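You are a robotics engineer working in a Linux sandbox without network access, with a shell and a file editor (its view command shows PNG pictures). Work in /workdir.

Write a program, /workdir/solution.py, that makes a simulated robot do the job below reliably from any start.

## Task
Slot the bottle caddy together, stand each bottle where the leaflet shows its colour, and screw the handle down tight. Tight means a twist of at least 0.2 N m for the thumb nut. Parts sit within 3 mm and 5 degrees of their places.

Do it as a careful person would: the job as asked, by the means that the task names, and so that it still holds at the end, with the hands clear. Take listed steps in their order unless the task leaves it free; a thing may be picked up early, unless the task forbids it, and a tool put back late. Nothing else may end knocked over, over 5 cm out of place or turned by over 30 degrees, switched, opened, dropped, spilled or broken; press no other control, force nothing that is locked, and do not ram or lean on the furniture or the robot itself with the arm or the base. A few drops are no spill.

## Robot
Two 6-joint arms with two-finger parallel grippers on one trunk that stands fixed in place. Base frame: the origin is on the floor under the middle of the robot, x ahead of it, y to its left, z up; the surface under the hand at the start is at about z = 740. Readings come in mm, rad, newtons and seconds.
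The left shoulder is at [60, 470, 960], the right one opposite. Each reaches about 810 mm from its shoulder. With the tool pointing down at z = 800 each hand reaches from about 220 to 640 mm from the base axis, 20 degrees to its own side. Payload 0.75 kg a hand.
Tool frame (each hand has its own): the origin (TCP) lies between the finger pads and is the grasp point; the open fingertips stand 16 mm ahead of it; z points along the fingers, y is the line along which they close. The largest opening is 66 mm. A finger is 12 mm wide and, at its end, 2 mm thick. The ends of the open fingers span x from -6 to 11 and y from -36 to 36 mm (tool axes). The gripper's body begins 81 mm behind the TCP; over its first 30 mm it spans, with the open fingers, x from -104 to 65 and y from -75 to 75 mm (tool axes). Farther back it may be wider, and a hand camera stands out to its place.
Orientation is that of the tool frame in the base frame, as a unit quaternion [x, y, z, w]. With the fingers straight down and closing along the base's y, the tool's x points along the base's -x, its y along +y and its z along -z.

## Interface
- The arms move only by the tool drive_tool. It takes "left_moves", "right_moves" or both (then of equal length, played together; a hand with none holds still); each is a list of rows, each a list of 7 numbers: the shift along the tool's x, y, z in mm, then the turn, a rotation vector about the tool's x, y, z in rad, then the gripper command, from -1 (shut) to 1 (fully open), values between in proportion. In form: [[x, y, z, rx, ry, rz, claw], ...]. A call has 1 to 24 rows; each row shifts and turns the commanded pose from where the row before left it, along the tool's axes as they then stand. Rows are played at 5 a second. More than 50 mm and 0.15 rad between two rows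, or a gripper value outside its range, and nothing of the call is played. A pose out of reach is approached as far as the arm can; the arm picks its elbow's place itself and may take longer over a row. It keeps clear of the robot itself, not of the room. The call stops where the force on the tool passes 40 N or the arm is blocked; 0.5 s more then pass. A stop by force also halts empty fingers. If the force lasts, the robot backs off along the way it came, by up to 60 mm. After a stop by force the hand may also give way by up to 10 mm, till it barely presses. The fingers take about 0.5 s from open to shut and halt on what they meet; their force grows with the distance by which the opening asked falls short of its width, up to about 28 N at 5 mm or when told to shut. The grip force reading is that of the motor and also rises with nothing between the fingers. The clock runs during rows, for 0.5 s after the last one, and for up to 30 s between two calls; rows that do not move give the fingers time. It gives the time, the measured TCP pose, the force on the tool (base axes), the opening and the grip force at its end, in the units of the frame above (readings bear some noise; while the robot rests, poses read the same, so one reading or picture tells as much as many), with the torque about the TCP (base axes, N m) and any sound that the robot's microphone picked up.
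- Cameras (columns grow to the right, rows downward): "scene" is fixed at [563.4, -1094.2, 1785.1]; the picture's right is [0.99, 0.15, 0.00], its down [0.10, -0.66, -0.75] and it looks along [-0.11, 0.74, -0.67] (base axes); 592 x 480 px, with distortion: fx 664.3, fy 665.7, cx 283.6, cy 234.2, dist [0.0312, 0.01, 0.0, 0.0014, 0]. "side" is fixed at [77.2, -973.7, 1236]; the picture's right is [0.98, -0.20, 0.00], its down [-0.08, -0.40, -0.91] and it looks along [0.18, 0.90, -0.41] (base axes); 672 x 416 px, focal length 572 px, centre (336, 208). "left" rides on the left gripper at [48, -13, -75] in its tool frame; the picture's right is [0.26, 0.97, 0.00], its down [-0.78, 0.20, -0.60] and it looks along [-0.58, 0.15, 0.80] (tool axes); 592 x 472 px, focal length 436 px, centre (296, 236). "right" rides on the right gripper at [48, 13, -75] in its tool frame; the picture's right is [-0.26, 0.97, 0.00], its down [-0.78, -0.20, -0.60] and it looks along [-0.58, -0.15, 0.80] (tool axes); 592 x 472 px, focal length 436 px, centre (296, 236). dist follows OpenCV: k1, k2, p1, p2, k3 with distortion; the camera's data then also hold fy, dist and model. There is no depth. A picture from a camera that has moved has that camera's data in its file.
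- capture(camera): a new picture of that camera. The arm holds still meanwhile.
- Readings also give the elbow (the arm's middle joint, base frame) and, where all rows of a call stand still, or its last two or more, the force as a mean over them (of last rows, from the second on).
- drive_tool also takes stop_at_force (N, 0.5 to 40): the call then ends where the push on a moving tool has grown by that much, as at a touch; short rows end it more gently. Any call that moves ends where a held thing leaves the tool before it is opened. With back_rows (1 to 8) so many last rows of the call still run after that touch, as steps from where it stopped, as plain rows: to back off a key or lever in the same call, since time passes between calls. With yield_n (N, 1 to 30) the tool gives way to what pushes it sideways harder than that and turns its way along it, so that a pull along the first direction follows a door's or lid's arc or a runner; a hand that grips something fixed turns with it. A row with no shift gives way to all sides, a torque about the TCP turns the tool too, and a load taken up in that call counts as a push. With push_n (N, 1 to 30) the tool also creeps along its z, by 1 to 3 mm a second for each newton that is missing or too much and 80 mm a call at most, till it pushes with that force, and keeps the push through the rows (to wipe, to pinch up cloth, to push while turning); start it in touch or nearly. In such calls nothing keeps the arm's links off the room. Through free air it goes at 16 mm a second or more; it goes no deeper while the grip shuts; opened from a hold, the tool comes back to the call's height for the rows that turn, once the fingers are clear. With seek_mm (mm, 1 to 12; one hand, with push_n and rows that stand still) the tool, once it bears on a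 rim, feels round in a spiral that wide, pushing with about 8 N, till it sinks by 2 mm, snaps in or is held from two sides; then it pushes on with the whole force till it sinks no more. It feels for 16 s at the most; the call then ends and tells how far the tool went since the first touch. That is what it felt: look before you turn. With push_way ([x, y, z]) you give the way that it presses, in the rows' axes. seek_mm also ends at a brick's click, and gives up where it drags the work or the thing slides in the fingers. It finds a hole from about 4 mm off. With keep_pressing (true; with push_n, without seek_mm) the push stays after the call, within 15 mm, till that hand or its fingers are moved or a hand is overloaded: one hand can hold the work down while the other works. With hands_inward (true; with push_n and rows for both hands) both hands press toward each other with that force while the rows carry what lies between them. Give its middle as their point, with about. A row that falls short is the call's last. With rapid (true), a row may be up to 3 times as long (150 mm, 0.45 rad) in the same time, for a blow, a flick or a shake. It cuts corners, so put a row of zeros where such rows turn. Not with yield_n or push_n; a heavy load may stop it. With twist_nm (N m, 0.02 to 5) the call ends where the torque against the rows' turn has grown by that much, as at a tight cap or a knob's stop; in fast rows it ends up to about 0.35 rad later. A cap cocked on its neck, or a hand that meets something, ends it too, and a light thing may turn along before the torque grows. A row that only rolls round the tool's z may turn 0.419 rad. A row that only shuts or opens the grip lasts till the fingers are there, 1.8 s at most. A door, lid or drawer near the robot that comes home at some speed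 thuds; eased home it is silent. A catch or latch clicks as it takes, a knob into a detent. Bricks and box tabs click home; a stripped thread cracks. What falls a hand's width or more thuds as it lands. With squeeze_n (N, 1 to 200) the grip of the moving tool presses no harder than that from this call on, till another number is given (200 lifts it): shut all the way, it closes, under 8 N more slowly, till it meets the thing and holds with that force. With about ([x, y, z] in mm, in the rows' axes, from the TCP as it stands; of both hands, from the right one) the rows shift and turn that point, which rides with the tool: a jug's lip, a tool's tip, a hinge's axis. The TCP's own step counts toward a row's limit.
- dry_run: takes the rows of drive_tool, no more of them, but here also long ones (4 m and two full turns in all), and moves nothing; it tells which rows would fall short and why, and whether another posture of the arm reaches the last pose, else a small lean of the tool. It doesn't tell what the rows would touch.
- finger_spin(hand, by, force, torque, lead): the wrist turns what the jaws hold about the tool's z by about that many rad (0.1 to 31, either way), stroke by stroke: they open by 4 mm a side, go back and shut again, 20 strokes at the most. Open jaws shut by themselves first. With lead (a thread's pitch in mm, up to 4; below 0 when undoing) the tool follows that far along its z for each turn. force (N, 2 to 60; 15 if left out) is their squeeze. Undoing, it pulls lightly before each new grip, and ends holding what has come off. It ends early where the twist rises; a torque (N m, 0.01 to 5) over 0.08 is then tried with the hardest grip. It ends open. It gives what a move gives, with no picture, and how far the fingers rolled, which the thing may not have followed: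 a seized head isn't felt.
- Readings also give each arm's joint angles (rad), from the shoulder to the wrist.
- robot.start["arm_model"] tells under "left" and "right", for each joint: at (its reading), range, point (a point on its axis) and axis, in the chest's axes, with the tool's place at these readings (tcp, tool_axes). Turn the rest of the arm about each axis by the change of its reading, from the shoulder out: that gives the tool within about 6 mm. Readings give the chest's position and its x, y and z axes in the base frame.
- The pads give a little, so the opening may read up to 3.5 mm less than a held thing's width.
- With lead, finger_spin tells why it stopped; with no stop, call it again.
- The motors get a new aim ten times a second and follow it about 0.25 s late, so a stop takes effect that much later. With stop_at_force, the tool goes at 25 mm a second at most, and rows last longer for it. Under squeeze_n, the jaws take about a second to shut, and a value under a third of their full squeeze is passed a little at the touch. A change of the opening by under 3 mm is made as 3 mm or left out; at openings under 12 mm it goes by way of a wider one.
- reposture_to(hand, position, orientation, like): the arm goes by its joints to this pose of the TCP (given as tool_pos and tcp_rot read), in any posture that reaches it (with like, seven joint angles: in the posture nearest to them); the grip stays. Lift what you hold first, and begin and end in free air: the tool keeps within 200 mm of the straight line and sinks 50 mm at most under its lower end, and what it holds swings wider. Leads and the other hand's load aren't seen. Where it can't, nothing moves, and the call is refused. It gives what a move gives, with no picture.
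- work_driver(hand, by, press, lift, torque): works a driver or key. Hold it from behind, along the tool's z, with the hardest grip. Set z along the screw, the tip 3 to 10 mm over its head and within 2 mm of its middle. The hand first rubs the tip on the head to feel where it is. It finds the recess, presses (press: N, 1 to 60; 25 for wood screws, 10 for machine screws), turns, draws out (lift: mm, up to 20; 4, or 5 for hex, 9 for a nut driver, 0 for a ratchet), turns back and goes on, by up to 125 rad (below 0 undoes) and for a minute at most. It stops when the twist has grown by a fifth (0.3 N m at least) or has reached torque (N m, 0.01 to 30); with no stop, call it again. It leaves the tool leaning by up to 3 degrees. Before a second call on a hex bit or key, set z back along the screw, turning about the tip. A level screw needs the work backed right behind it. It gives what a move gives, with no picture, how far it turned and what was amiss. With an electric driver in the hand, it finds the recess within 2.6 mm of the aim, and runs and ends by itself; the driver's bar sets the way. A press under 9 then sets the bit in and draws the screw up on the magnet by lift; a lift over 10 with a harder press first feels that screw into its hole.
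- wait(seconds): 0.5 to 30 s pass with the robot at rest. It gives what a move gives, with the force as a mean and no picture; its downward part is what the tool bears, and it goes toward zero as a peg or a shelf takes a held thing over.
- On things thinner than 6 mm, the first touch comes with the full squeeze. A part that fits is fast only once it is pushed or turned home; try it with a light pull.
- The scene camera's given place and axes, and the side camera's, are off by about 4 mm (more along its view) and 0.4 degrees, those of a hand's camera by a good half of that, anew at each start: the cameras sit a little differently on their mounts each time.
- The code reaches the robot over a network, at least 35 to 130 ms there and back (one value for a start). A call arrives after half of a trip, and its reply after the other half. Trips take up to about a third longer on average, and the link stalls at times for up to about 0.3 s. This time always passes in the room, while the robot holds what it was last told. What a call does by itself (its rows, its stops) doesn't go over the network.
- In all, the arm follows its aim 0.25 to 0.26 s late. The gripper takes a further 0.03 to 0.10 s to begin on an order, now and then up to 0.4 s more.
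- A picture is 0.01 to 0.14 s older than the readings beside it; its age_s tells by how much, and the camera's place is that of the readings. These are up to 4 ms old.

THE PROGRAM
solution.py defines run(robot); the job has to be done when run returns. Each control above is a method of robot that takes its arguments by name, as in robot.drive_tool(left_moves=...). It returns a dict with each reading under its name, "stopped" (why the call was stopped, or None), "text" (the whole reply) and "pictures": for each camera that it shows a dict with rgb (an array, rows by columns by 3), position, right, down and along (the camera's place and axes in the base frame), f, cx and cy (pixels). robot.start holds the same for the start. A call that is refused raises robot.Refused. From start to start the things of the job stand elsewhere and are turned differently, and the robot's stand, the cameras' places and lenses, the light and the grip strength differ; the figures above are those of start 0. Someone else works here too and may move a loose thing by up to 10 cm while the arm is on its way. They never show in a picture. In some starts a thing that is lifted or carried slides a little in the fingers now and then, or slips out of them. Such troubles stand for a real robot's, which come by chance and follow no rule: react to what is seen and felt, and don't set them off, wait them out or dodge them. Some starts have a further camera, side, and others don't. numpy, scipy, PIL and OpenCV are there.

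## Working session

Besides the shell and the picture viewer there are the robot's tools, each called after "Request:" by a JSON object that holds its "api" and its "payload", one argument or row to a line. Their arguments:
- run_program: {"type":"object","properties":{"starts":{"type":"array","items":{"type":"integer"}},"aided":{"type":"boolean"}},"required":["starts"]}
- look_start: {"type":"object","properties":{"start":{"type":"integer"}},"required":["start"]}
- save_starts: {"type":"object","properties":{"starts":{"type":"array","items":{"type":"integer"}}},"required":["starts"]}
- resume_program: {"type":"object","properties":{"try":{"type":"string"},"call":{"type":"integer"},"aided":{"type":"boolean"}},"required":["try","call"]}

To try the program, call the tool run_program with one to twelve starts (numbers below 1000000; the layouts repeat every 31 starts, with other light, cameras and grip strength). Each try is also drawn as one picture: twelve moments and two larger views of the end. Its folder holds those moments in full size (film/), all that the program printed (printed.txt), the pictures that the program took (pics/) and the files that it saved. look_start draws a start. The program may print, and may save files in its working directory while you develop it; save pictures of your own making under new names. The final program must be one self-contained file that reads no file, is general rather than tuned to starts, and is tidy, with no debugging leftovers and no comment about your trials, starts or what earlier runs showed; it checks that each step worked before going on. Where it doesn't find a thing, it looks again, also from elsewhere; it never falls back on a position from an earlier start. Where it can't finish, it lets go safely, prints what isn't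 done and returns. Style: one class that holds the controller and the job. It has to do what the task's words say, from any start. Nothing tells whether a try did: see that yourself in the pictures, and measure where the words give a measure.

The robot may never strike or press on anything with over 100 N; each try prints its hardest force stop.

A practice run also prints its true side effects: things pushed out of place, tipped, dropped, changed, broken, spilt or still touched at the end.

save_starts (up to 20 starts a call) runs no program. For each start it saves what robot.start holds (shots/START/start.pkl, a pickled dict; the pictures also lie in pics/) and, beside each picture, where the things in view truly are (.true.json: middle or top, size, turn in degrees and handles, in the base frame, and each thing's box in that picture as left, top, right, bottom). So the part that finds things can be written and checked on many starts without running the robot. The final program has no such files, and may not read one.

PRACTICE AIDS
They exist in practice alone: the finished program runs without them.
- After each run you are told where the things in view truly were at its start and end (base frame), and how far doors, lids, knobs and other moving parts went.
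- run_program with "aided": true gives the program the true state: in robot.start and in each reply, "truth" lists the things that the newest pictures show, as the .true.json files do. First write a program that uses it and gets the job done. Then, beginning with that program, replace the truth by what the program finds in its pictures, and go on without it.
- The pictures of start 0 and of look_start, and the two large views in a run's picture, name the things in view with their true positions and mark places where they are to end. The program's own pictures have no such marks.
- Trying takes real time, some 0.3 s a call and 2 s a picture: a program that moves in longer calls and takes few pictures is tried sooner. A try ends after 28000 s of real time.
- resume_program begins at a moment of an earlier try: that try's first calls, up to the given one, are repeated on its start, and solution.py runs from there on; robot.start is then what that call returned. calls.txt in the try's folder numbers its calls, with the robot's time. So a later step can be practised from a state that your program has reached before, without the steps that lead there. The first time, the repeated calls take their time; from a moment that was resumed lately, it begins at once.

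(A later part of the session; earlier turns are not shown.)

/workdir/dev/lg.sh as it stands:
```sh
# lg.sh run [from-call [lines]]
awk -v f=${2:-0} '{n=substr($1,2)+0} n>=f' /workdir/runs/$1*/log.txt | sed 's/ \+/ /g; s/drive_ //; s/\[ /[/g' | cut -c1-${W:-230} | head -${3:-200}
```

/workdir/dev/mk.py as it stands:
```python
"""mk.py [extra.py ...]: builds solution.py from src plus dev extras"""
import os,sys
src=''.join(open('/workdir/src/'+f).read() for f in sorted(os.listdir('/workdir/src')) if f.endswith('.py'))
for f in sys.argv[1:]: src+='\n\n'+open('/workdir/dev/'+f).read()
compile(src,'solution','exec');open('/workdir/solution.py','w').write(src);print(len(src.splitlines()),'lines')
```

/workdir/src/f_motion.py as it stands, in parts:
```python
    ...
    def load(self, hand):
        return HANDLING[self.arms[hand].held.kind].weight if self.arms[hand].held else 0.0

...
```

```bash
cd /workdir && sed -n 1,215p src/d_filter.py
```

```text
# ---------------------------------------------------------------- grips and reach

def handling(width, opening, weight, pinch, depth, shifts, leans, lift, entry, stops, relay=np.inf, back=55):
    """How a kind of thing is handled.

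    The fingers come from back along their axis, and meet it at the height pinch, depth ahead of the TCP.
    It leaves its place by lift, and comes to its seat from entry above. Each stop on the way down has a
    height and the error that is allowed there: sideways, but in height at the last.
    To pass it from hand to hand by way of the table costs relay.
    """
    return SimpleNamespace(**locals())


HANDLING = {
    "middle": handling(6, 18, 0.5, 45, 5, (0, -15, 15, -55, 55), (10, 20, 25, 30), 75, 190, {162: 3, 143: 3, 73: 2, 53: 4, 0: 2.5}),
    "side": handling(6, 18, 0.5, 45, 5, (0, -15, 15, -55, 55, -75, 75), (10, 20, 28, 34, 40), 75, 120,
                     {96: 3, 76: 2, 53: 4, 0: 2.5}),
    "cross": handling(6, 18, 0.5, 45, 5, (-42, -34, -26, 26, 34, 42), (15, 23, 30, 38), 75, 110,
                      {70: 2, 50: 2.5, 20: 4, 0: 2.5}),
    **{kind: handling(29, 48, 3.7, 141, 0, (0,), (15, 25, 33, 45), 35, 155, {72: 3.5, 35: 4, 7: 1.3, 0: 4.5}, 15)
       for kind in BOTTLES},
    "handle": handling(24, 60, 0.5, 7.5, 11, (0, -25, 25, -50, 50), (10, 20, 30, 40), 35, 45, {29: 1.5, 14: 4, 0: 2.5}, 60),
    "nut": handling(26, 48, 0.4, 9.5, 10.5, (0,), (15, 30, 45), 35, 30, {7: 0.8, 0: 1.3}, 6),
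    "frame": handling(12, 44, 0, 125, 0, (0,), (10, 20, 30, 40), 0, 0, {}, back=105),
}
STAGES = (("middle", "side"), ("cross",), (*BOTTLES, "handle", "nut"))
RETREAT, ELBOW_ROOM = 35, 60
# The thread's pitch, and the last joint's angle at either end of a stroke.
PITCH, STROKE = 1.0, 2.7
# Twists as read, the wrist's own friction included: of a nut that is down, of a tight one, and the one to aim at.
SNUG, TIGHT, FIRM = 0.14, 0.24, 0.32


def squared(kind, grip):
    """A grip after the pads have turned a thing that they met askew."""
    skew = 0 if kind in ROUND else wrap(np.arctan2(-grip[0, 1], grip[1, 1]), np.pi)
    return pose(grip[0, 3], 0, grip[2, 3], -skew) @ pose_of(grip[:3, :3], 0) if abs(skew) > 0.1 else grip


def tip_height(tool):
    return carry(tool, finger_shape(1).corners)[:, 2].min()


def grounded(tool):
    """A tool pose with the fingertips down on the table if they are near it, for the deepest hold on a low thing."""
    gap = tip_height(tool) - TABLE
    return raised(tool, -gap - 0.5) if gap < 6 else tool


@cache
def grips(kind):
    """Tool poses in a thing's frame, as taken and as held, their costs, and the turns that leave the thing as it is.

    Rough grips reach farther but only serve to move a thing on the table.
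    """
    how, tools, chosen = HANDLING[kind], [], []
    angles = list(product(how.shifts, np.r_[0, how.leans, np.negative(how.leans)], [0]))
    if kind == "handle":
        angles += product((0, -35, 35, -70, 70), (-50, -40, -28, 28, 40, 50), (-45, -34, -23, -12, 12, 23, 34, 45))
    for shift, lean, skew in angles:
        tool = (pose(shift, 0, how.pinch) @ pointing(skew * DEG, lean * DEG)
                @ pose(-4.5 * abs(np.sin(lean * DEG)), 0, -how.depth))
        tool = raised(tool, max(0, 2.5 - tip_height(tool)))
        if carry(tool, arm_shapes("left")[3].corners)[:, 2].min() > 8:
            tools, chosen = [*tools, tool], [*chosen, (shift, lean, skew)]
    limits = {"nut": (0, 0, 0), "handle": (50, 40, 45)}.get(kind, (np.inf, 40, 0))
    return SimpleNamespace(
        tools=np.array(tools), held=np.array([squared(kind, tool) for tool in tools]),
        costs=np.square(np.divide(chosen, (40, 22, 16))).sum(1), rough=(np.abs(chosen) > limits).any(1),
        turns=np.array([pose(yaw=yaw * DEG) for yaw in range(0, 360, 15 if kind in ROUND else 180)]))


def strain(root, wrists):
    """What the stretch of an arm costs with its wrist at some places."""
    stretch = norm(wrists - root[:3, 3], axis=-1)
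    return ((stretch - 540).clip(0) / 30) ** 2 + 3 * (stretch - 594).clip(0)


def overload(arm, kind, places, setting):
    """What it costs to take a bottle from some poses beyond where the arm can raise it, or to set it down there."""
    excess = (outreach(arm.root, places) - arm.reach).clip(0) * (kind in BOTTLES)
    return (excess / 12) ** 2 if setting else excess / 30


def efforts(arm, kind, places, rise, setting):
    """The strain of holding a thing at each of some poses and higher by rise, with each grip and in each turn."""
    tools, places = grips(kind).held if setting else grips(kind).tools, np.reshape(places, (-1, 4, 4))
    wrists = np.einsum("nij,gtj->ngti", places[:, :3], grips(kind).turns @ tools[:, None] @ [0, 0, -HAND, 1], optimize=True)
    return (strain(arm.root, wrists) + strain(arm.root, wrists + rise * UP)
            + overload(arm, kind, places, setting)[:, None, None])


def lifting(arm, thing, tool):
    """The tool poses by which a thing leaves its place; a far bottle is first drawn in, just above the table."""
    how, excess = HANDLING[thing.kind], outreach(arm.root, tool) - arm.reach + 12
    lift = how.entry if thing.parent and thing.parent.kind == "frame" else how.lift
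    if thing.kind not in BOTTLES or thing.parent or excess < 10:
        return [raised(tool, lift / 2), raised(tool, lift)]
    inward = excess * unit((arm.root - tool)[:2, 3])
    return [*(pose(*part * inward, 14) @ tool for part in (0.1, 0.4, 0.7, 1)), pose(*inward, lift) @ tool]


def rearing(at, slide):
    """The poses of a fallen bottle as it is drawn along by slide, its neck a little raised, and tipped up over its heel."""
    heel = pose(*at[:2, 3], TABLE - 1, np.arctan2(at[1, 2], at[0, 2]))
    stages = [(0, 90), (0, 80), *((slide, angle) for angle in range(75, -1, -15))]
    poses = np.array([heel @ pose(shift, pitch=angle * DEG) @ pose(-28) for shift, angle in stages])
    return poses @ pose(yaw=heading(inv(poses[0]) @ at))


def awkwardness(q):
    """What a posture costs for being near the joints' limits."""
    room = np.minimum(q - JOINT_LOW, JOINT_HIGH - q)
    return np.inf if room.min() < 0.01 else (((0.35 - np.delete(room, 2)).clip(0) / 0.15) ** 2).sum() + 0.05 * q[3:] @ q[3:]


def tightness(gap):
    return (max(25 - gap, 0) / 9) ** 2 + 7 * max(5 - gap, 0) if gap > 0.5 else np.inf


def crampedness(kind, at, obstacles):
    """What each grip and turn costs for the room that the open hand has with a thing at a pose."""
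    hand = [(finger_shape(side), pose(y=side * HANDLING[kind].opening / 2)) for side in (-1, 1)]
    hand += [(arm_shapes("left")[3], np.eye(4)), (arm_shapes("left")[2], pose(z=-HAND, yaw=np.pi / 4))]
    return np.array([[tightness(clearance([(shape, at @ turn @ grip @ local) for shape, local in hand], obstacles, 25))
                      for turn in grips(kind).turns] for grip in grips(kind).held])


def seat_for(kind, parent, local, entry, stops):
    """A place to put a thing, with the cost of each grip there."""
    return SimpleNamespace(kind=kind, parent=parent, local=local, entry=entry, stops=list(stops.items()),
                           costs=grips(kind).costs[:, None], thing=None)


def spot_for(kind, parent, local):
    """A place outside the caddy to put a thing."""
    return seat_for(kind, parent, local, HANDLING[kind].lift, {24: 1.5, 6: 4, 0: 3} if kind in BOARDS else {12: 8, 0: 8})


# ---------------------------------------------------------------- dragging the frame

# Places and headings on the table are complex numbers here. A chart has a value for each frame of this lattice.
SPACING, TURNING = 20, 10 * DEG
PLACES, WAYS = np.broadcast_arrays((np.arange(270, 660, SPACING)[:, None] + 1j * np.arange(-240, 320, SPACING))[..., None],
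                                   np.exp(1j * np.arange(0, np.pi, TURNING)))
PULLS = np.outer((15, 30, 50, 75, 105, 140, 180), np.exp(1j * np.arange(0, 360, 15) * DEG)).ravel()


def level_poses(places, ways):
    places, ways = (np.ravel(each) for each in np.broadcast_arrays(places, ways))
    poses = np.tile(pose(z=TABLE), (len(places), 1, 1))
    poses[:, :2, 3], poses[:, :2, 0] = np.c_[places.real, places.imag], np.c_[ways.real, ways.imag]
    poses[:, :2, 1] = np.c_[-ways.imag, ways.real]
    return poses


def level(at):
    return complex(*at[:2, 3]), np.exp(1j * heading(at))


def ground_gaps(shape, places, other, at):
    """The signed distance, seen from above, from a shape at each of some places to another one at a pose."""
    points = carry(at, other.feelers[::4])
    local = (points[points[:, 2] < TABLE + 200, :2] - places[:, None, :2, 3]) @ places[:, :2, :2]
    if shape.round:
        return norm(local, axis=2).min(1) - shape.high[0]
    beyond = np.abs(local) - shape.high[:2]
    return (norm(beyond.clip(0), axis=2) + beyond.max(2).clip(None, 0)).min(1)


def wall(end):
    return pose(end * STUD_X, yaw=np.pi / 2)


def dragged(places, ways, pulls):
    """Where frames get to when the wall that they head for is pulled along; the far feet trail."""
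    turned = pulls / np.abs(pulls) * np.exp(2j * np.arctan(np.tan(np.angle(ways / pulls) / 2) * np.exp(-np.abs(pulls) / 240)))
    return places + STUD_X * (ways - turned) + pulls, turned


def charted(chart, places, ways):
    """A chart's values between its frames; it repeats in heading."""
    places = (np.atleast_1d(places) - PLACES.flat[0]) / SPACING
    index = np.broadcast_arrays(places.real.clip(0, chart.shape[0] - 1), places.imag.clip(0, chart.shape[1] - 1),
                                np.angle(ways) / TURNING)
    return map_coordinates(chart, index, order=1, mode="grid-wrap")


def pull_costs(terrain, places, ways):
    """What each pull costs, from charts of the hazards and of each hand's effort to hold the wall."""
    stages = [(places, ways), *(dragged(places, ways, PULLS * part) for part in (1 / 3, 2 / 3, 1))]
    hazards = [charted(terrain.hazards, *stage) for stage in stages]
    effort = np.min([charted(chart, *stages[0]) + charted(chart, *stages[-1]) for chart in terrain.holds], 0) / 2
    return 4 + np.abs(PULLS) / 100 + effort + (np.max(hazards[1:], 0) - hazards[0]).clip(0)


def prospects(terrain, staying):
    """The chart of the least cost of dragging the frame on and then staying, from that of staying."""
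    usable = (np.min(terrain.holds, 0) < 40) & (np.tile(terrain.hazards, 2) < 80)
    places, ways = np.tile(PLACES, 2)[usable][:, None], np.dstack([WAYS, -WAYS])[usable][:, None]
    batches = list(zip(np.array_split(places, 10), np.array_split(ways, 10)))
    costs, chart, going = [pull_costs(terrain, *batch) for batch in batches], staying, np.full(usable.shape, np.inf)
    for _ in range(5):
        going[usable] = np.hstack([(cost + charted(chart, *dragged(*batch, PULLS))).min(1) for cost, batch in zip(costs, batches)])
        chart = np.min([staying, *np.dsplit(going, 2)], 0)
    return chart


def drag_plans(terrain, staying, chart, at, gain=2.0):
    """Series of drags from a pose that gain enough over staying, the best first; a drag is an end and a path."""
    beam, plans, enough = [(0.0, at, [])], [], charted(staying, *level(at))[0] - gain
    for _ in range(5):
        starts = [(spent, level(frame)[0], end * level(frame)[1], end, drags) for spent, frame, drags in beam for end in (-1, 1)]
        spent, places, ways = (np.array([start[k] for start in starts])[:, None] for k in range(3))
        costs, reached = spent + pull_costs(terrain, places, ways), dragged(places, ways, PULLS)
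```

```bash
cd /workdir && grep -n "PICK middle\|DELIVER\|RAISED\|DRAG\|MAKE_W" runs/038_start204/log.txt | head -14; for r in runs/038_* runs/035_*; do echo $r $(grep "PICK" $r/log.txt | sed 's/.*PICK \([a-z]\{2\}\)[a-z0-9]* \(.\)[a-z]* lean[0-9]* cost\([0-9]*\).*/\1\2\3/' | tr '\n' ' '); done
```

```text
43:[32] MAKE_WORKPLACE
54:[39] DELIVER right ginger[ 460. -500.  740.]
57:[41] deliver RAISED the ginger slipped out of the right hand
58:[41] park RAISED the ginger slipped out of the right hand
59:[41] make_workplace RAISED the ginger slipped out of the right hand
104:[93] MAKE_WORKPLACE
114:[99] DELIVER right nut[ 420. -460.  740.]
141:[118] DELIVER right nut[ 580. -440.  740.]
156:[128] DRAG right  
171:[142] DRAG left  
187:[156] PICK middle78 left lean20 cost7 at[496.9 238.9]
196:[163] DELIVER left middle[403.1  17.9 751.4]
264:[215] deliver RAISED the left arm was stopped
265:[215] fill RAISED the left arm was stopped
runs/038_start200 gir1 nur2 nur0 mil6 sil6 sil2 crl12 crl8 cir1 cir1 cir1 bir2 bir10 gir6 gir11 hal3 nur3 nur4 nul7
runs/038_start201 gir1 bir0 nur2 nul3 mil6 sil6 sil1 crl13 crl9 cir1 cir9 cir2 bir2 bir2 gir6 gir2 hal10 nur3 nul4
runs/038_start202 gir0 gir0 nul1 nur1 mil6 sil9 sil1 crl12 crl9 cir1 cir1 bir1 bir1 gir5 gir2 hal7 nur6 nul3
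runs/038_start203 cir0 bir0 gil0 nul0 nur1 mil6 sil6 sil5 crl12 crl9 cir1 cir2 bir1 bir1 gil3 gir3 hal4 nur3 nul3
runs/038_start204 gir0 nur2 nur13 mil7 mil11 mil11 sil5 sil6 crl11 crl7 cir1 cir0 bir2 bir1 gir2 gir3 hal18 hal9 nur3 nur3
runs/038_start205 cir0 gir0 nul1 mil6 sil7 sil1 crl12 crl9 cir1 cir1 bir1 bir2 bir2 gir5 gir2 hal5 nul4 nur6 nul4
runs/038_start206 gir0 nul3 mil5 sil4 sil1 crl13 crl9 crl8 cir1 cir0 bir1 bir6 gir4 gir2 hal4 nul3 nul5 nur5
runs/038_start207 gir0 nur1 mil6 sil7 sil1 crl14 crl9 cir1 cir0 bir1 bir1 gir5 gil6 gir2 hal5 nur4 nul4
runs/035_start147 bir0 cir1 gir0 nur1 mil9 sil11 sil3 crl11 crl9 cir1 cir2 bir1 bir8 gir6 gir2 hal4 nur3 nul2 nul5 nul3
runs/035_start166 gir0 cir1 gil0 nul2 mil6 sil4 sil2 crl11 crl7 cir1 cir4 bir1 bir2 gil3 gir3 hal4 nur10 nur3 nul4
runs/035_start168 gir0 nul0 mil5 sil4 sil1 crl16 crl8 cir2 cir1 bir2 bir4 gir7 gir3 hal12 nul10 nur5 nul3
runs/035_start170 bir0 gir1 nur3 mil5 sil5 sil1 crl13 crl9 cir1 cir10 cir2 bir2 bir2 gir6 gir2 hal10 nur3 nul7
runs/035_start180 cir0 bir0 gil0 nul0 cir0 mil6 sil5 sil6 crl11 crl7 cir2 cir1 bir2 bir2 gil3 gir2 hal3 nul4 nur5 nul3
runs/035_start184 gir0 mil5 sil4 sil1 crl13 crl9 cir2 cir2 cir3 bir1 gir1 bir9 bir3 gir7 gir7 gir2 hal3 hal3 nul12 nul2 nur3 nur2 nur2
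```

```bash
cd /workdir && W=210 bash dev/lg.sh 038_start204 163 80
```

```text
[163] look#50 l mid72/85 fra61/60 han92/87 sta50/81 sid77/86 sid67/53 cro73/65 cro87/91 bit71/40 | moved ['sid[-0.3 -3.1 -0.1 -4. 0.5 -0.6]', 'mid[0.1 -0.3 -0.3 0. 0.1 0.1]']
[163] pick -> True
[163] DELIVER left middle[403.1 17.9 751.4]
[164] l 11 t312 [428.7 105.9 986.5] F [0.6 -1.4 -1.9] Mz -0.03 g 24.5 w 5.0 
[165] l 8 t314 [418. 14.3 990. ] F [-2.7 3.9 -1.2] Mz -0.02 g 24.7 w 5.0 
[166] r 15 t318 [379.9 -149.4 1103. ] F [-2.2 -2.1 -2. ] Mz 0.04 g 0.0 w 65.9 
[167] look#51 r fra71/90 han78/91 sta56/85 sid55/47 sid65/45 mid77/92 cro61/75 cro90/71 | moved ['mid[3. -0.3 -4.5 -0.2 -7.3 0.1]']
[168] look#52 l mid86/88 fra80/89 han81/92 sta58/60 cro75/60 cro73/60 bit60/60 | moved ['mid[-0. 0.2 -0.1 0.1 0.1 -0. ]']
[169] l 7 t321 [421.1 12. 966.5] F [-2.9 2.3 -1.2] Mz 0.01 g 25.3 w 5.0 
[170] look#53 r fra69/91 han78/91 sta58/82 sid60/60 sid46/60 mid77/92 cro72/92 cro82/86 | moved ['mid[-0. -0.4 0.2 -0.1 0. 0. ]']
[171] look#54 l mid78/88 fra80/91 han80/92 sta63/60 cro74/60 cro71/60 bit54/60 | moved ['mid[-0. 0.1 -0.1 0.1 0. -0. ]']
[171] misfit middle h173 [2.6 1. ] tilt 0.3
[172] l 6 t323 [420.6 11.9 952.5] F [1.7 -3. 1.8] Mz 0.04 g 24.9 w 5.0 
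[173] look#55 r fra70/92 han75/90 sta55/85 sid46/60 mid76/92 cro70/92 cro83/85 | moved ['mid[2.3 0. -0.5 0.2 -4.8 0.4]']
[174] look#56 l mid59/87 fra82/91 han77/90 cro78/60 bit46/60 | moved ['mid[-0. 0.2 -0.1 0.1 0. 0. ]']
[174] misfit middle h154 [4.1 10.1] tilt 2.9
[175] l 9 t326 [420.6 11.1 971.2] F [2.2 -2.3 0.2] Mz 0.02 g 25.3 w 5.0 
[176] look#57 r fra70/91 han77/91 sta61/82 sid59/60 sid59/60 mid76/92 cro77/92 cro81/84 | moved ['mid[0. -0.2 0.2 0.1 -0.4 -0. ]']
[177] look#58 l mid69/87 fra82/91 han82/92 sta69/60 cro74/60 cro67/60 | moved ['mid[0. 0.1 -0. 0.1 -0. -0.1]']
[177] misfit middle h173 [2.8 5.9] tilt 0.4
[178] l 7 t329 [419.2 10. 949.2] F [1.4 -4. 3.4] Mz 0.11 g 24.8 w 5.0 
[179] look#59 r fra62/91 han74/91 sta51/87 mid74/92 cro71/92 cro84/85 | moved ['mid[3.6 0.1 -1.1 0.1 -8.6 0.5]']
[180] look#60 l mid73/87 fra83/91 han82/92 sta70/60 cro76/60 cro77/60 | moved ['mid[0. 0.1 -0. 0.1 -0. 0. ]']
[180] misfit middle h154 [5.9 10.2] tilt 5.0
[181] l 9 t332 [422.4 7.8 963.7] F [4.4 -6.6 0.4] Mz 0.02 g 25.3 w 5.0 
[182] look#61 r fra70/91 han79/91 sta61/82 sid60/60 mid74/92 cro68/91 cro82/86 | moved ['mid[0.5 -0.4 0.2 -0.2 -0.7 -0.5]']
[183] look#62 l mid68/87 fra83/90 han87/91 sta63/60 sid65/60 cro69/60 cro68/74 | moved ['mid[-0. 0.2 -0.1 0.1 0. -0. ]']
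[183] misfit middle h173 [4.9 -2.3] tilt 0.1
[184] l 7 t335 [423.1 5.9 972.4] F [4.4 -6.2 0.7] Mz -0.03 g 25.3 w 5.0 
[185] look#63 r fra70/91 han77/92 sta65/79 sid67/60 sid55/60 mid78/92 cro75/91 cro82/85 | moved ['mid[0.1 -0. 0. -0.1 0.1 -0.1]']
[186] look#64 l mid69/87 fra85/91 han84/92 sta65/60 sid58/60 cro64/60 cro65/60 | moved ['mid[-0. 0. -0.1 0. -0. -0.1]']
[186] misfit middle h173 [8. 7.9] tilt 1.3
[187] l 5 t337 [423.7 5.2 980.5] F [6.5 -6.9 0.2] Mz 0.01 g 24.9 w 5.0 
[188] look#65 r fra71/91 han75/91 sta60/60 sid59/60 sid55/60 mid75/92 cro87/90 cro83/84 | moved ['mid[-0.2 -0. 0. -0. 0. -0.1]']
[189] look#66 l mid73/87 fra83/91 han86/92 sta69/60 cro69/60 cro70/60 bit43/60 | moved ['mid[-0. -0. -0. 0.1 0. -0.1]']
[189] misfit middle h173 [10.5 18.3] tilt 3.0
[190] l 6 t340 [420. 10.4 983.5] F [-0.7 0.7 -1. ] Mz -0.02 g 25.2 w 5.0 
[191] look#67 r fra71/91 han75/91 sta60/82 sid59/60 sid61/60 mid77/92 cro78/91 cro86/82 | moved ['mid[0. -0.1 -0.1 -0.1 -0.1 -0.1]']
[192] look#68 l mid66/85 fra84/91 han84/92 sta65/60 sid52/79 cro66/82 cro64/85 | moved ['mid[-0. 0.1 -0. 0. -0. -0. ]']
[192] misfit middle h173 [2.5 18.8] tilt 1.5
[193] l 9 t343 [422.4 6. 962.7] F [0.6 0.2 -2.2] Mz -0.02 g 24.5 w 5.0 
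[194] look#69 r fra69/92 han79/92 sta61/82 sid57/60 mid77/92 cro67/91 cro82/84 | moved ['mid[0.2 0.1 0.2 0. -0.3 -0. ]']
[195] look#70 l mid72/87 fra84/91 han85/91 sta71/60 cro65/60 cro77/60 | moved ['mid[0. 0. 0. 0. -0. -0.]']
[195] misfit middle h154 [8.8 19.4] tilt 2.9
[196] l 9 t346 [421.6 7.5 980.2] F [5.1 -6.4 0.8] Mz -0.01 g 24.8 w 5.0 
[197] look#71 r fra70/91 han75/89 sta57/62 sid61/60 sid61/60 mid76/92 cro87/90 cro85/82 | moved ['mid[0.2 -0.1 0.2 0. 0. 0.1]']
[198] look#72 l mid74/87 fra86/91 han87/90 sta66/60 cro68/60 cro67/82 | moved ['mid[-0. 0.1 -0.1 0. -0. -0.1]']
[198] misfit middle h173 [7.4 17.2] tilt 2.2
[199] l 6 t349 [422.9 8.4 983.4] F [-5.5 6.3 -2.1] Mz -0.01 g 24.7 w 5.0 
[200] look#73 r fra71/91 han75/91 sta56/81 sid61/82 sid60/60 mid75/92 cro88/89 cro85/82 | moved ['mid[-0.3 -0. 0. -0.1 0.2 0. ]']
[201] look#74 l mid68/87 fra84/91 han84/91 sta68/60 cro62/60 cro65/76 | moved ['mid[0. 0.1 0. 0. -0. -0. ]']
[201] misfit middle h173 [7. 20.6] tilt 2.5
[202] l 6 t351 [423.7 5.7 963.5] F [-2.3 2.7 -1.4] Mz -0.06 g 24.8 w 5.0 
[203] look#75 r fra69/92 han78/91 sta64/82 sid55/60 mid76/92 cro61/91 cro82/86 | moved ['mid[0.6 -0.1 -0.3 -0.2 -0.8 -0.2]']
[204] look#76 l mid66/87 fra86/91 han88/92 sta68/60 sid62/60 cro72/60 cro64/60 | moved ['mid[0. -0. 0. -0. -0. -0.1]']
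[204] misfit middle h173 [9.2 -0.5] tilt 1.6
[205] l 7 t354 [423.6 8.3 981.6] F [-1.7 1.6 -1.7] Mz -0.05 g 24.8 w 5.0 
[206] look#77 r fra71/92 han75/91 sta57/82 sid60/82 sid63/60 mid76/92 cro89/89 cro85/82 | moved ['mid[-0.1 0.1 0.1 -0. -0. -0.1]']
[207] look#78 l mid74/87 fra83/91 han86/91 sta65/60 sid53/60 cro66/60 cro63/83 | moved ['mid[0. 0.1 -0. 0. 0. -0. ]']
[207] misfit middle h173 [7.4 18.8] tilt 2.4
[208] l 6 t356 [424.8 8.6 980.2] F [-0.9 1.5 -1. ] Mz 0.02 g 25.0 w 5.0 
[209] look#79 r fra70/91 han75/91 sta56/78 sid57/82 sid64/60 mid77/92 cro91/89 cro86/83 | moved ['mid[0.2 -0.2 -0. -0.1 -0.2 0.1]']
[210] look#80 l mid73/87 fra83/91 han85/92 sta67/60 cro72/60 cro64/82 | moved ['mid[-0. 0.1 -0. 0. 0. -0. ]']
[210] misfit middle h173 [8.7 17.8] tilt 2.8
[211] l 8 t359 [423.7 8. 966.2] F [3.2 -4. -0.1] Mz -0.04 g 24.7 w 5.0 
[212] look#81 r fra69/91 han69/92 sta52/79 sid53/60 sid46/60 mid77/92 cro77/90 cro83/83 | moved ['mid[5.2 -0. -1.6 0.2 -12.3 0.3]']
[213] look#82 l mid80/85 fra86/91 han85/92 sta71/60 cro64/60 cro66/60 | moved ['mid[-0. 0. -0. 0. -0. -0.]']
[213] misfit middle h154 [15.2 34.6] tilt 9.8
[214] l 10 t361 [424.6 5.2 964.3] F [-1.1 2.5 -0.2] Mz -0.02 g 25.2 w 5.0 left hand out of reach, approached as far as the arm can: row 3 (row 3: the arm is stretched; short by 5.0 mm and 0.017 rad)
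[215] repost l 0 t362 [425.3 1.6 967.7] F [2.2 -2.6 -2.3] Mz 0.0 g 24.5 w 5.0 
[215] deliver RAISED the left arm was stopped
[215] fill RAISED the left arm was stopped
[215] RECOVER
[216] l 6 t364 [415.3 12.5 1003.8] F [4. -6.9 0.9] Mz -0.03 g 25.2 w 5.0 
[216] DELIVER left middle[495.9 239.5 747.9]
[217] r 15 t368 [253.9 -459. 1100.8] F [2.4 0.3 1.2] Mz 0.01 g 0.0 w 65.9 
[218] l 12 t371 [485.9 141.3 922.8] F [5. -3.9 -0.8] Mz -0.02 g 25.4 w 5.0 
[219] l 8 t373 [493.2 217.7 880.4] F [4.7 -1.9 -0.7] Mz -0.02 g 24.9 w 5.0 
[220] r 18 t377 [410.1 43.1 894.9] F [-2.8 -2.5 -0.1] Mz 0.05 g 0.0 w 65.9 
[221] look#83 r fra96/60 han93/90 sta65/72 sid70/91 sid75/92 mid73/91 cro76/86 cro68/91 | moved ['mid[2.1 0.7 -0.3 0.2 -2.8 -0.5]']
```

```bash
cd /workdir/dev && cat > /tmp/s.py <<'E'
import pickle,numpy as np,glob,sys
np.set_printoptions(precision=3,suppress=True,linewidth=200)
def moves(r):
    f=open(r+'/moves.pkl','rb');o=[]
    while 1:
        try:o.append(pickle.load(f))
        except EOFError:return o
for m in moves('/workdir/runs/038_start204'):
    if 164<=m['call']<=214: print(m['call'],m['hand'][0],m['q'],'goal',m['goal'][:3],'cmd',m['cmd'][-1][:3],m['cmd'][:,2].min().round(3),'lag',m['lag'][:3])
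for r in sorted(glob.glob('/workdir/runs/03[58]*')):
    M=moves(r)
    print(r[-12:],{k:round(min(m['q'][2] for m in M if m['held']==k),2) for k in set(m['held'] for m in M)})
E
./py /tmp/s.py | sed 's/np.float64//g'; sed -n 215,381p ../src/d_filter.py
```

```text
164 l [-0.768  0.426  1.234 -0.028  1.274  0.136] goal [-0.773  0.42   1.233] cmd [-0.778  0.37   1.243] 1.243 lag [ 0.003  0.015 -0.026]
165 l [-0.955  0.636  0.887  0.151  1.349 -0.489] goal [-0.96   0.636  0.89 ] cmd [-0.966  0.612  0.9  ] 0.9 lag [ 0.003  0.016 -0.026]
166 r [ 0.698  0.182  1.222  0.201  1.518 -0.922] goal [0.699 0.183 1.212] cmd [0.7   0.179 1.199] 1.199 lag [ 0.002 -0.    -0.001]
169 l [-0.943  0.71   0.822  0.118  1.396 -0.468] goal [-0.946  0.697  0.847] cmd [-0.947  0.673  0.858] 0.858 lag [ 0.004  0.016 -0.026]
172 l [-0.942  0.696  0.894  0.114  1.327 -0.485] goal [-0.946  0.697  0.91 ] cmd [-0.952  0.641  0.936] 0.859 lag [ 0.005  0.019 -0.033]
175 l [-0.934  0.751  0.726  0.087  1.48  -0.45 ] goal [-0.937  0.74   0.762] cmd [-0.939  0.694  0.787] 0.752 lag [ 0.005  0.019 -0.033]
178 l [-0.935  0.745  0.81   0.082  1.404 -0.466] goal [-0.935  0.739  0.827] cmd [-0.938  0.683  0.866] 0.776 lag [ 0.005  0.019 -0.04 ]
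181 l [-0.918  0.92   0.422  0.037  1.698 -0.419] goal [-0.92  0.87  0.51] cmd [-0.923  0.813  0.548] 0.472 lag [ 0.005  0.019 -0.04 ]
184 l [-0.918  0.92   0.393  0.035  1.706 -0.425] goal [-0.92   0.882  0.487] cmd [-0.925  0.802  0.538] 0.406 lag [ 0.006  0.033 -0.04 ]
187 l [-0.918  0.877  0.452  0.033  1.66  -0.433] goal [-0.921  0.878  0.495] cmd [-0.927  0.785  0.545] 0.464 lag [ 0.006  0.04  -0.04 ]
190 l [-0.918  0.878  0.436  0.035  1.703 -0.433] goal [-0.921  0.877  0.496] cmd [-0.928  0.795  0.547] 0.509 lag [ 0.006  0.04  -0.04 ]
193 l [-0.92   0.835  0.592  0.037  1.567 -0.44 ] goal [-0.921  0.852  0.607] cmd [-0.929  0.76   0.657] 0.502 lag [ 0.007  0.04  -0.04 ]
196 l [-0.92   0.878  0.449  0.038  1.679 -0.426] goal [-0.918  0.883  0.485] cmd [-0.924  0.791  0.535] 0.429 lag [ 0.007  0.04  -0.04 ]
199 l [-0.917  0.874  0.447  0.038  1.679 -0.434] goal [-0.918  0.88   0.49 ] cmd [-0.923  0.809  0.541] 0.505 lag [ 0.007  0.04  -0.04 ]
202 l [-0.92   0.911  0.442  0.04   1.672 -0.431] goal [-0.918  0.88   0.491] cmd [-0.924  0.845  0.542] 0.504 lag [ 0.007  0.04  -0.04 ]
205 l [-0.916  0.899  0.403  0.038  1.707 -0.435] goal [-0.917  0.898  0.454] cmd [-0.921  0.811  0.505] 0.37 lag [ 0.007  0.04  -0.04 ]
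208 l [-0.915  0.892  0.422  0.037  1.691 -0.435] goal [-0.917  0.902  0.448] cmd [-0.923  0.833  0.499] 0.46 lag [ 0.007  0.04  -0.04 ]
211 l [-0.917  0.848  0.555  0.038  1.599 -0.444] goal [-0.917  0.869  0.575] cmd [-0.924  0.782  0.625] 0.489 lag [ 0.007  0.04  -0.04 ]
035_start147 {None: (0.63), 'ginger': (0.87), 'cross': (0.92), 'middle': (0.72), 'bitter': (0.88), 'nut': (1.04), 'side': (0.71), 'cider': (0.94), 'handle': (0.82)}
035_start166 {None: (0.7), 'ginger': (0.99), 'cross': (1.22), 'middle': (1.08), 'bitter': (1.05), 'nut': (0.97), 'side': (0.98), 'cider': (1.01), 'handle': (1.15)}
035_start168 {None: (0.81), 'ginger': (0.89), 'cross': (0.84), 'middle': (1.16), 'bitter': (0.98), 'nut': (1.02), 'side': (1.22), 'cider': (1.08), 'handle': (1.03)}
035_start170 {None: (0.7), 'ginger': (1.04), 'cross': (1.02), 'middle': (1.1), 'bitter': (1.06), 'nut': (0.85), 'side': (0.95), 'cider': (1.15), 'handle': (0.9)}
035_start180 {None: (0.79), 'ginger': (1.11), 'cross': (1.11), 'middle': (1.06), 'bitter': (0.75), 'nut': (0.95), 'side': (1.11), 'cider': (1.09), 'handle': (1.03)}
035_start184 {None: (0.74), 'ginger': (0.84), 'cross': (1.14), 'middle': (1.05), 'bitter': (0.92), 'side': (1.09), 'nut': (0.99), 'cider': (1.03), 'handle': (0.85)}
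038_start200 {None: (0.67), 'ginger': (0.82), 'cross': (1.42), 'middle': (1.11), 'bitter': (0.75), 'nut': (0.8), 'side': (0.92), 'cider': (1.15), 'handle': (0.92)}
038_start201 {None: (0.58), 'ginger': (1.04), 'cross': (0.83), 'middle': (1.09), 'bitter': (1.07), 'nut': (0.88), 'side': (0.99), 'cider': (1.15), 'handle': (0.77)}
038_start202 {None: (0.62), 'ginger': (1.1), 'cross': (1.16), 'middle': (0.97), 'bitter': (1.0), 'nut': (1.14), 'side': (0.87), 'cider': (0.92), 'handle': (0.86)}
038_start203 {None: (0.57), 'ginger': (1.06), 'cross': (1.36), 'middle': (0.93), 'bitter': (0.91), 'nut': (1.35), 'side': (0.87), 'cider': (1.01), 'handle': (1.04)}
038_start204 {None: (0.62), 'ginger': (1.06), 'cross': (1.06), 'middle': (0.25), 'bitter': (0.97), 'nut': (0.94), 'side': (0.72), 'cider': (1.14), 'handle': (0.87)}
038_start205 {None: (0.7), 'ginger': (0.89), 'cross': (1.1), 'middle': (1.02), 'bitter': (0.93), 'nut': (0.88), 'side': (0.98), 'cider': (1.09), 'handle': (1.12)}
038_start206 {None: (0.67), 'ginger': (1.04), 'cross': (1.25), 'middle': (1.16), 'bitter': (1.13), 'nut': (0.99), 'side': (1.01), 'cider': (1.08), 'handle': (1.03)}
038_start207 {None: (0.78), 'ginger': (1.04), 'cross': (0.93), 'middle': (0.99), 'bitter': (1.02), 'nut': (1.06), 'side': (0.89), 'cider': (0.86), 'handle': (0.83)}
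        costs, reached = spent + pull_costs(terrain, places, ways), dragged(places, ways, PULLS)

        def best(totals):
            for index, pull in zip(*np.unravel_index(np.argsort(totals, None)[:30], totals.shape)):
                _, place, way, end, drags = starts[index]
                place, way = dragged(place, way, PULLS[pull] * np.linspace(1e-6, 1, 13))
                yield totals[index, pull], costs[index, pull], [*drags, (end, level_poses(place, end * way))]
        plans += [plan for plan in best(costs + charted(staying, *reached)) if plan[0] < enough]
        beam = [(cost, drags[-1][1][-1], drags) for _, cost, drags in best(costs + charted(chart, *reached))]
    return [drags for _, _, drags in sorted(plans, key=lambda plan: plan[0])]


# ---------------------------------------------------------------- the controller

# Where the left hand looks from (x, y, z, heading and lean in degrees), in rounds; the right one mirrors it.
OUTLOOKS = (((230, 500, 1110, 0, -5), (230, 330, 1120, 0, -5), (270, 200, 1100, -35, 0), (200, 120, 1060, 0, -10),
             (430, 230, 1060, -150, -5), (450, 380, 1080, -55, 0), (420, 380, 1060, 0, 20)),
            ((400, 520, 1080, -25, 15), (380, 250, 1080, 10, 15), (350, 150, 1060, -20, 15), (330, 130, 1060, -70, -5),
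             (480, 300, 1070, 170, -15), (520, 480, 1070, -120, -10), (330, 450, 1080, -90, -10)))

# The spreads of an arm's errors: joint offsets, joint drift, the camera's place on the hand, the shoulder's place.
ARM_SPREAD = np.array([[0.02, 0.02, 0.025, 0.045, 0.04, 0.045], [0.0014, 0.0016, 0.002, 0.002, 0.0022, 0.002],
                       [2.0, 2.0, 3.5, 0.005, 0.005, 0.005], [3.5, 3.5, 2.5, 0.004, 0.005, 0]])
IN_MM = np.array([1, 1, 1, 100, 100, 100])
SLOTTED = np.diag(np.square([1.5, 0.6, 0.8, 0.012, 0.006, 0.005]))
GRIPPED = np.diag(np.square([2.0, 0.25, 2.0, 0.008, 0.04, 0.008]))


def resting(kind, shift, turn, at=np.eye(4)):
    """The covariance of a thing that rests on a level surface, upright or turned as in a pose."""
    gain = adjoint(pose_of(at[:3, :3].T, 0)) * [shift, shift, 0.3, 0.002, 0.002, turn * (kind not in ROUND or lies(at))]
    return gain @ gain.T


def glass_noise(eye, points):
    """The covariance by which a bottle's vague outline may mislead: in distance, and in tilt unless its foot shows."""
    cap = pose(z=HANDLING["cider"].pinch)
    swing = 0.01 if (points[:, 2] < 10).sum() > 8 else 0.15
    gain = np.c_[swing * adjoint(cap)[:, 3:5], np.r_[0.007 * (eye - cap[:3, 3]), 0, 0, 0]]
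    return gain @ gain.T


class Caddy:
    """Holds the estimate of the scene, the arm control and the job."""

    def __init__(self, robot):
        self.robot, self.reading = robot, robot.start
        self.rng = np.random.default_rng(1)
        self.covariance = np.diag(np.tile(ARM_SPREAD.ravel(), 2) ** 2)
        self.arms, self.things = {}, []
        for index, hand in enumerate(HANDS):
            q = self.joints(hand)
            mount = inv(forward(shoulder(hand), q)) @ self.camera_reading(robot.start["pictures"][hand])
            self.arms[hand] = SimpleNamespace(
                slot=ARM_SPREAD.size * index, offset=np.zeros(6), drift=np.zeros(6), drift_at=q, eye=mount,
                root=shoulder(hand), mount=mount, cast=np.zeros(2, np.float32), aim=None, synced=False, came_from=q,
                goal=q, lag=np.zeros(6), stick=np.zeros(6), way=np.zeros(6), claw=1.0, held=None, reach=600,
                way_out=None)
        self.frame, self.stand, self.leaflet = (self.add(kind) for kind in ("frame", "stand", "leaflet"))
        for kind, local in zip(("side", "side", "middle", "cross", "cross"), STAND_SLOTS):
            self.anchor(self.add(kind), self.stand, local, SLOTTED)
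        for kind in ("handle", *BOTTLES, *BOTTLES, "nut", "nut"):
            self.add(kind)
        self.cells = self.table = self.site = self.venture = None
        self.seats, self.snags = [], []

    # ------------------------------------------------------------ readings and the filter

    def joints(self, hand):
        """The arm's joint angles as read, from both the joints' and the tool's reading."""
        tool = pose_of(Rotation.from_quat(self.reading[f"{hand}_tcp_rot"]).as_matrix(), self.reading[f"{hand}_tool_pos"])
        q = np.delete(self.reading[f"{hand}_joint angles"], 2) * JOINT_SIGNS[hand]
        weights = np.array([1, 1, 1, 200, 200, 200])
        gain = weights[:, None] * (inv(adjoint(tool)) @ joint_twists(shoulder(hand), q))
        return q + np.linalg.solve(gain.T @ gain + 300 ** 2 * np.eye(6),
                                   gain.T @ (weights * step_between(forward(shoulder(hand), q), tool)))

    def width(self, hand):
        return self.reading[f"{hand}_width"]

    @staticmethod
    def camera_reading(picture):
        axes = np.array([picture["right"], picture["down"], picture["along"]]).T
        return pose_of(Rotation.from_matrix(axes).as_matrix(), picture["position"])

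    def kinship(self, hand, q):
        return np.exp(-norm((q - self.arms[hand].drift_at) * [1, 1, 1, 0.7, 0.7, 0.3]) / 0.8)

    def error(self, hand, q):
        """True less read joint angles: a lasting offset, and a drift that holds only near the last look."""
        arm = self.arms[hand]
        return arm.offset + arm.drift * self.kinship(hand, q)

    def true_joints(self, hand, q=None):
        q = self.joints(hand) if q is None else q
        return q + self.error(hand, q)

    def tool(self, hand, q=None):
        return forward(self.arms[hand].root, self.true_joints(hand, q))

    def parts(self, hand):
        return arm_parts(hand, self.arms[hand].root, self.true_joints(hand), self.width(hand))

    def where(self, thing):
        """The pose of a thing, a seat or a hand; None stands for the base."""
        if thing is None or thing in HANDS:
            return self.tool(thing) if thing else np.eye(4)
        return self.where(thing.parent) @ thing.local

    def known(self, *kinds):
        """The things, of these kinds or of all, whose places are known."""
        return [thing for thing in self.things if (thing.kind in kinds or not kinds)
                and not thing.lost and not getattr(thing.parent, "lost", False)]

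    def sway(self, thing, q=None):
        """How the state's errors move a thing, or a hand at the reading q: a twist for each."""
        if thing in HANDS:
            arm, gain = self.arms[thing], np.zeros((6, len(self.covariance)))
            gain[:, arm.slot:arm.slot + 12] = np.tile(joint_twists(arm.root, self.true_joints(thing, q)), 2)
            gain[:, arm.slot + 18:arm.slot + 24] = adjoint(arm.root)
            return gain
        gain = np.zeros((6, len(self.covariance))) if thing.parent is None else self.sway(thing.parent)
        gain[:, thing.slot:thing.slot + 6] = adjoint(self.where(thing))
        return gain

    def drift_to(self, hand, q):
        arm, keep = self.arms[hand], self.kinship(hand, q)
        part = slice(arm.slot + 6, arm.slot + 12)
        self.covariance[part] *= keep
        self.covariance[:, part] *= keep
        self.covariance[part, part] += np.diag((1 - keep ** 2) * ARM_SPREAD[1] ** 2)
        arm.drift, arm.drift_at = arm.drift * keep, q

    def add(self, kind):
        thing = SimpleNamespace(slot=len(self.covariance), kind=kind, shape=shape_of(kind), parent=None, local=None,
                                lost=True, misses=0, home=None)
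        self.covariance = np.pad(self.covariance, (0, 6))
        self.things.append(thing)
        return thing

    def anchor(self, thing, parent, local, spread):
        """Sets what a thing rests on or is held by, its pose there, and how unsure that is."""
        thing.parent, thing.local, thing.lost, thing.misses = parent, local, False, 0
        part = slice(thing.slot, thing.slot + 6)
        self.covariance[part] = self.covariance[:, part] = 0
        self.loosen(thing, spread)

    def loosen(self, thing, spread):
        part = slice(thing.slot, thing.slot + 6)
        self.covariance[part, part] += spread

    def absorb(self, result):
        """Updates the filter with a match; a long step counts for less, as it is only nearly linear."""
        soften = inv(np.eye(6) + result.information @ result.noise * max(1, norm(result.step * IN_MM) / 2.5) ** 3)
        information, evidence = soften @ result.information, soften @ result.evidence
        reach = self.covariance @ result.gain.T
        kalman = reach @ inv(np.eye(6) + information @ result.gain @ reach)
        change = kalman @ evidence
        self.covariance -= kalman @ information @ reach.T
        self.covariance = (self.covariance + self.covariance.T) / 2
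        for arm in self.arms.values():
            offset, drift, eye, root = change[arm.slot:arm.slot + ARM_SPREAD.size].reshape(-1, 6)
            arm.offset, arm.drift = arm.offset + offset, arm.drift + drift
            arm.eye, arm.root = arm.eye @ step_pose(eye), arm.root @ step_pose(root)
        for thing in self.things:
            if thing.local is not None:
                thing.local = thing.local @ step_pose(change[thing.slot:thing.slot + 6])
```

```bash
cd /workdir && for r in runs/03[3-8]_*; do echo $(basename $r) $(grep "misfit middle" $r/log.txt | sed 's/.*middle h\([0-9]*\) \[ *\([-0-9.]*\) *\([-0-9.]*\) *\].*/\1:\2,\3/' | head -9 | tr '\n' ' '); done
```

```text
033_start128 174:0.8,-0.4 155:2.6,8.4 174:0.5,3.4 155:2.1,11.8 174:1.7,-2.4 155:2.4,11.7 174:0.5,1.2 155:0.4,-0.9 86:1.9,1.
033_start129 173:1.5,1.8 154:1.3,3.4 84:1.1,2.8 64:0.9,0.7 11:0.7,0.5 11:0.4,0.3
033_start133 173:2.4,0.1 155:1.2,0.8 84:0.8,-0.8 64:1.8,8.5 84:2.1,0.9 84:1.,1. 64:1.2,8. 84:1.3,-2.3 64:0.9,0.5
033_start134 173:1.9,-1.3 154:2.7,-0.5 84:0.8,1. 64:1.4,-0.4 11:0.4,0.7 11:0.4,0.3
033_start136 173:0.9,-1.8 154:0.7,2.9 84:1.2,-1.4 64:1.1,-0.3 11:0.5,1.1 11:0.4,0.4
033_start142 173:0.9,-1.5 154:3.6,7.4 173:1.,0.5 154:1.6,-1.6 84:1.6,2.2 64:1.7,2. 11:1.6,0.5 12:0.7,0.5
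033_start147 174:1.2,-6.3 155:1.2,3.1 85:1.,-1.5 65:1.1,-1.4 12:0.6,0.7 12:0.4,0.5
033_start150 174:0.7,-0.1 155:0.8,0.4 85:0.9,0.8 65:1.1,-0. 12:0.4,0.2 12:0.3,0.4
034_start128 174:1.4,-0.6 155:0.9,-0.9 85:0.5,1.3 65:0.8,0.9 12:0.5,0.5 12:0.2,0.5
034_start147 174:2.3,-0.9 155:2.7,-2.2 85:1.1,2.1 65:0.5,1.7 12:1.,0.6 12:1.,0.5
034_start166 173:2.8,0.4 154:1.7,8. 173:1.4,0. 154:3.1,8.4 173:1.,1.1 154:1.6,8.2 173:2.,0.4 154:2.1,8.6 173:0.5,0.7
034_start168 173:1.4,-0.3 154:2.1,7.9 173:1.3,0.3 154:0.7,2.7 84:1.5,1.4 64:1.1,1.4 11:0.6,0.4 11:0.8,0.4
034_start170 173:1.5,-0.8 155:1.1,0.3 85:1.1,0.3 65:0.4,-0.5 12:0.6,0.9 12:0.4,0.4
034_start172 173:0.9,2. 154:2.4,7. 173:1.2,-1.7 154:1.5,-1.3 84:1.,0.3 64:0.4,1. 11:0.4,0.3 11:0.8,0.3
034_start180 173:1.8,-0. 154:1.2,0.5 84:1.4,0.2 64:0.3,0.9 11:0.4,0.3 11:0.5,0.4
034_start184 174:0.6,0.8 155:0.5,-1. 85:0.9,0.8 65:0.2,-0.6 12:0.6,0.6 12:0.4,0.4
035_start147 174:1.3,-2.9 155:1.5,-0.7 85:0.9,-0.6 65:0.5,0.4 12:3.1,0.6 12:1.7,0.4
035_start166 173:2.8,-4.4 154:2.4,8.8 173:1.7,-1.9 154:1.1,9.2 173:0.7,2. 154:0.3,1.4 84:1.6,2.4 64:3.3,-2.5 11:0.9,1.8
035_start168 173:1.1,-0.4 154:1.8,1.6 84:2.3,1. 84:0.8,0.4 64:1.,-0.5 11:0.5,0.1 11:0.2,0.4
035_start170 174:1.3,0.7 155:1.5,0.3 85:0.6,0.2 65:0.2,0.4 12:0.9,0.4 12:0.9,0.3
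035_start180 173:1.3,-0.5 154:0.5,-0.5 84:1.1,1.1 64:1.,-0.3 11:0.5,0.6 11:0.3,0.4
035_start184 174:1.8,-1.4 155:2.6,8.2 174:0.8,-0.4 155:1.4,-1.1 85:0.9,-0.2 64:1.3,-0.1 11:1.3,0.9 11:0.4,0.3
036_start147
037_start147
038_start200 174:1.1,0.3 155:1.2,1.7 85:0.2,0.2 65:0.4,0.3 12:0.6,1. 12:0.6,0.3
038_start201 173:0.7,2.3 154:0.5,0.9 84:2.,0.9 64:0.7,0.7 11:0.4,0.9 11:0.3,0.4
038_start202 173:1.7,-0.7 154:1.3,0.1 84:1.3,0.4 64:0.9,0.2 11:0.7,0.6 11:0.7,0.3
038_start203 173:1.5,-1.7 154:0.6,1.4 84:0.9,-0.7 64:0.4,-0.1 11:0.6,0.6 11:0.5,0.4
038_start204 173:2.6,1. 154:4.1,10.1 173:2.8,5.9 154:5.9,10.2 173:4.9,-2.3 173:8.,7.9 173:10.5,18.3 173:2.5,18.8 154:8.8,19.4
038_start205 173:2.7,-0.2 154:1.8,0.1 84:0.6,0.3 64:0.6,0.7 11:0.2,0.7 11:0.3,0.4
038_start206 173:1.7,-0.5 155:0.7,-1. 85:0.5,0.9 65:0.3,0.2 12:1.,0.9 12:0.5,0.4
038_start207 173:0.9,-1.4 154:0.7,0.3 84:1.6,1. 64:0.2,-0.3 11:0.7,0.9 11:0.6,0.5
```

```bash
cd /workdir && sed -i 's/{162: 3, 143: 3, 73: 2/{162: 2, 143: 3, 73: 2/' src/d_filter.py && python dev/mk.py dbg.py && df -h /workdir | tail -1
```

```text
2288 lines
/dev/vda        252G   12G   70G  14% /
```

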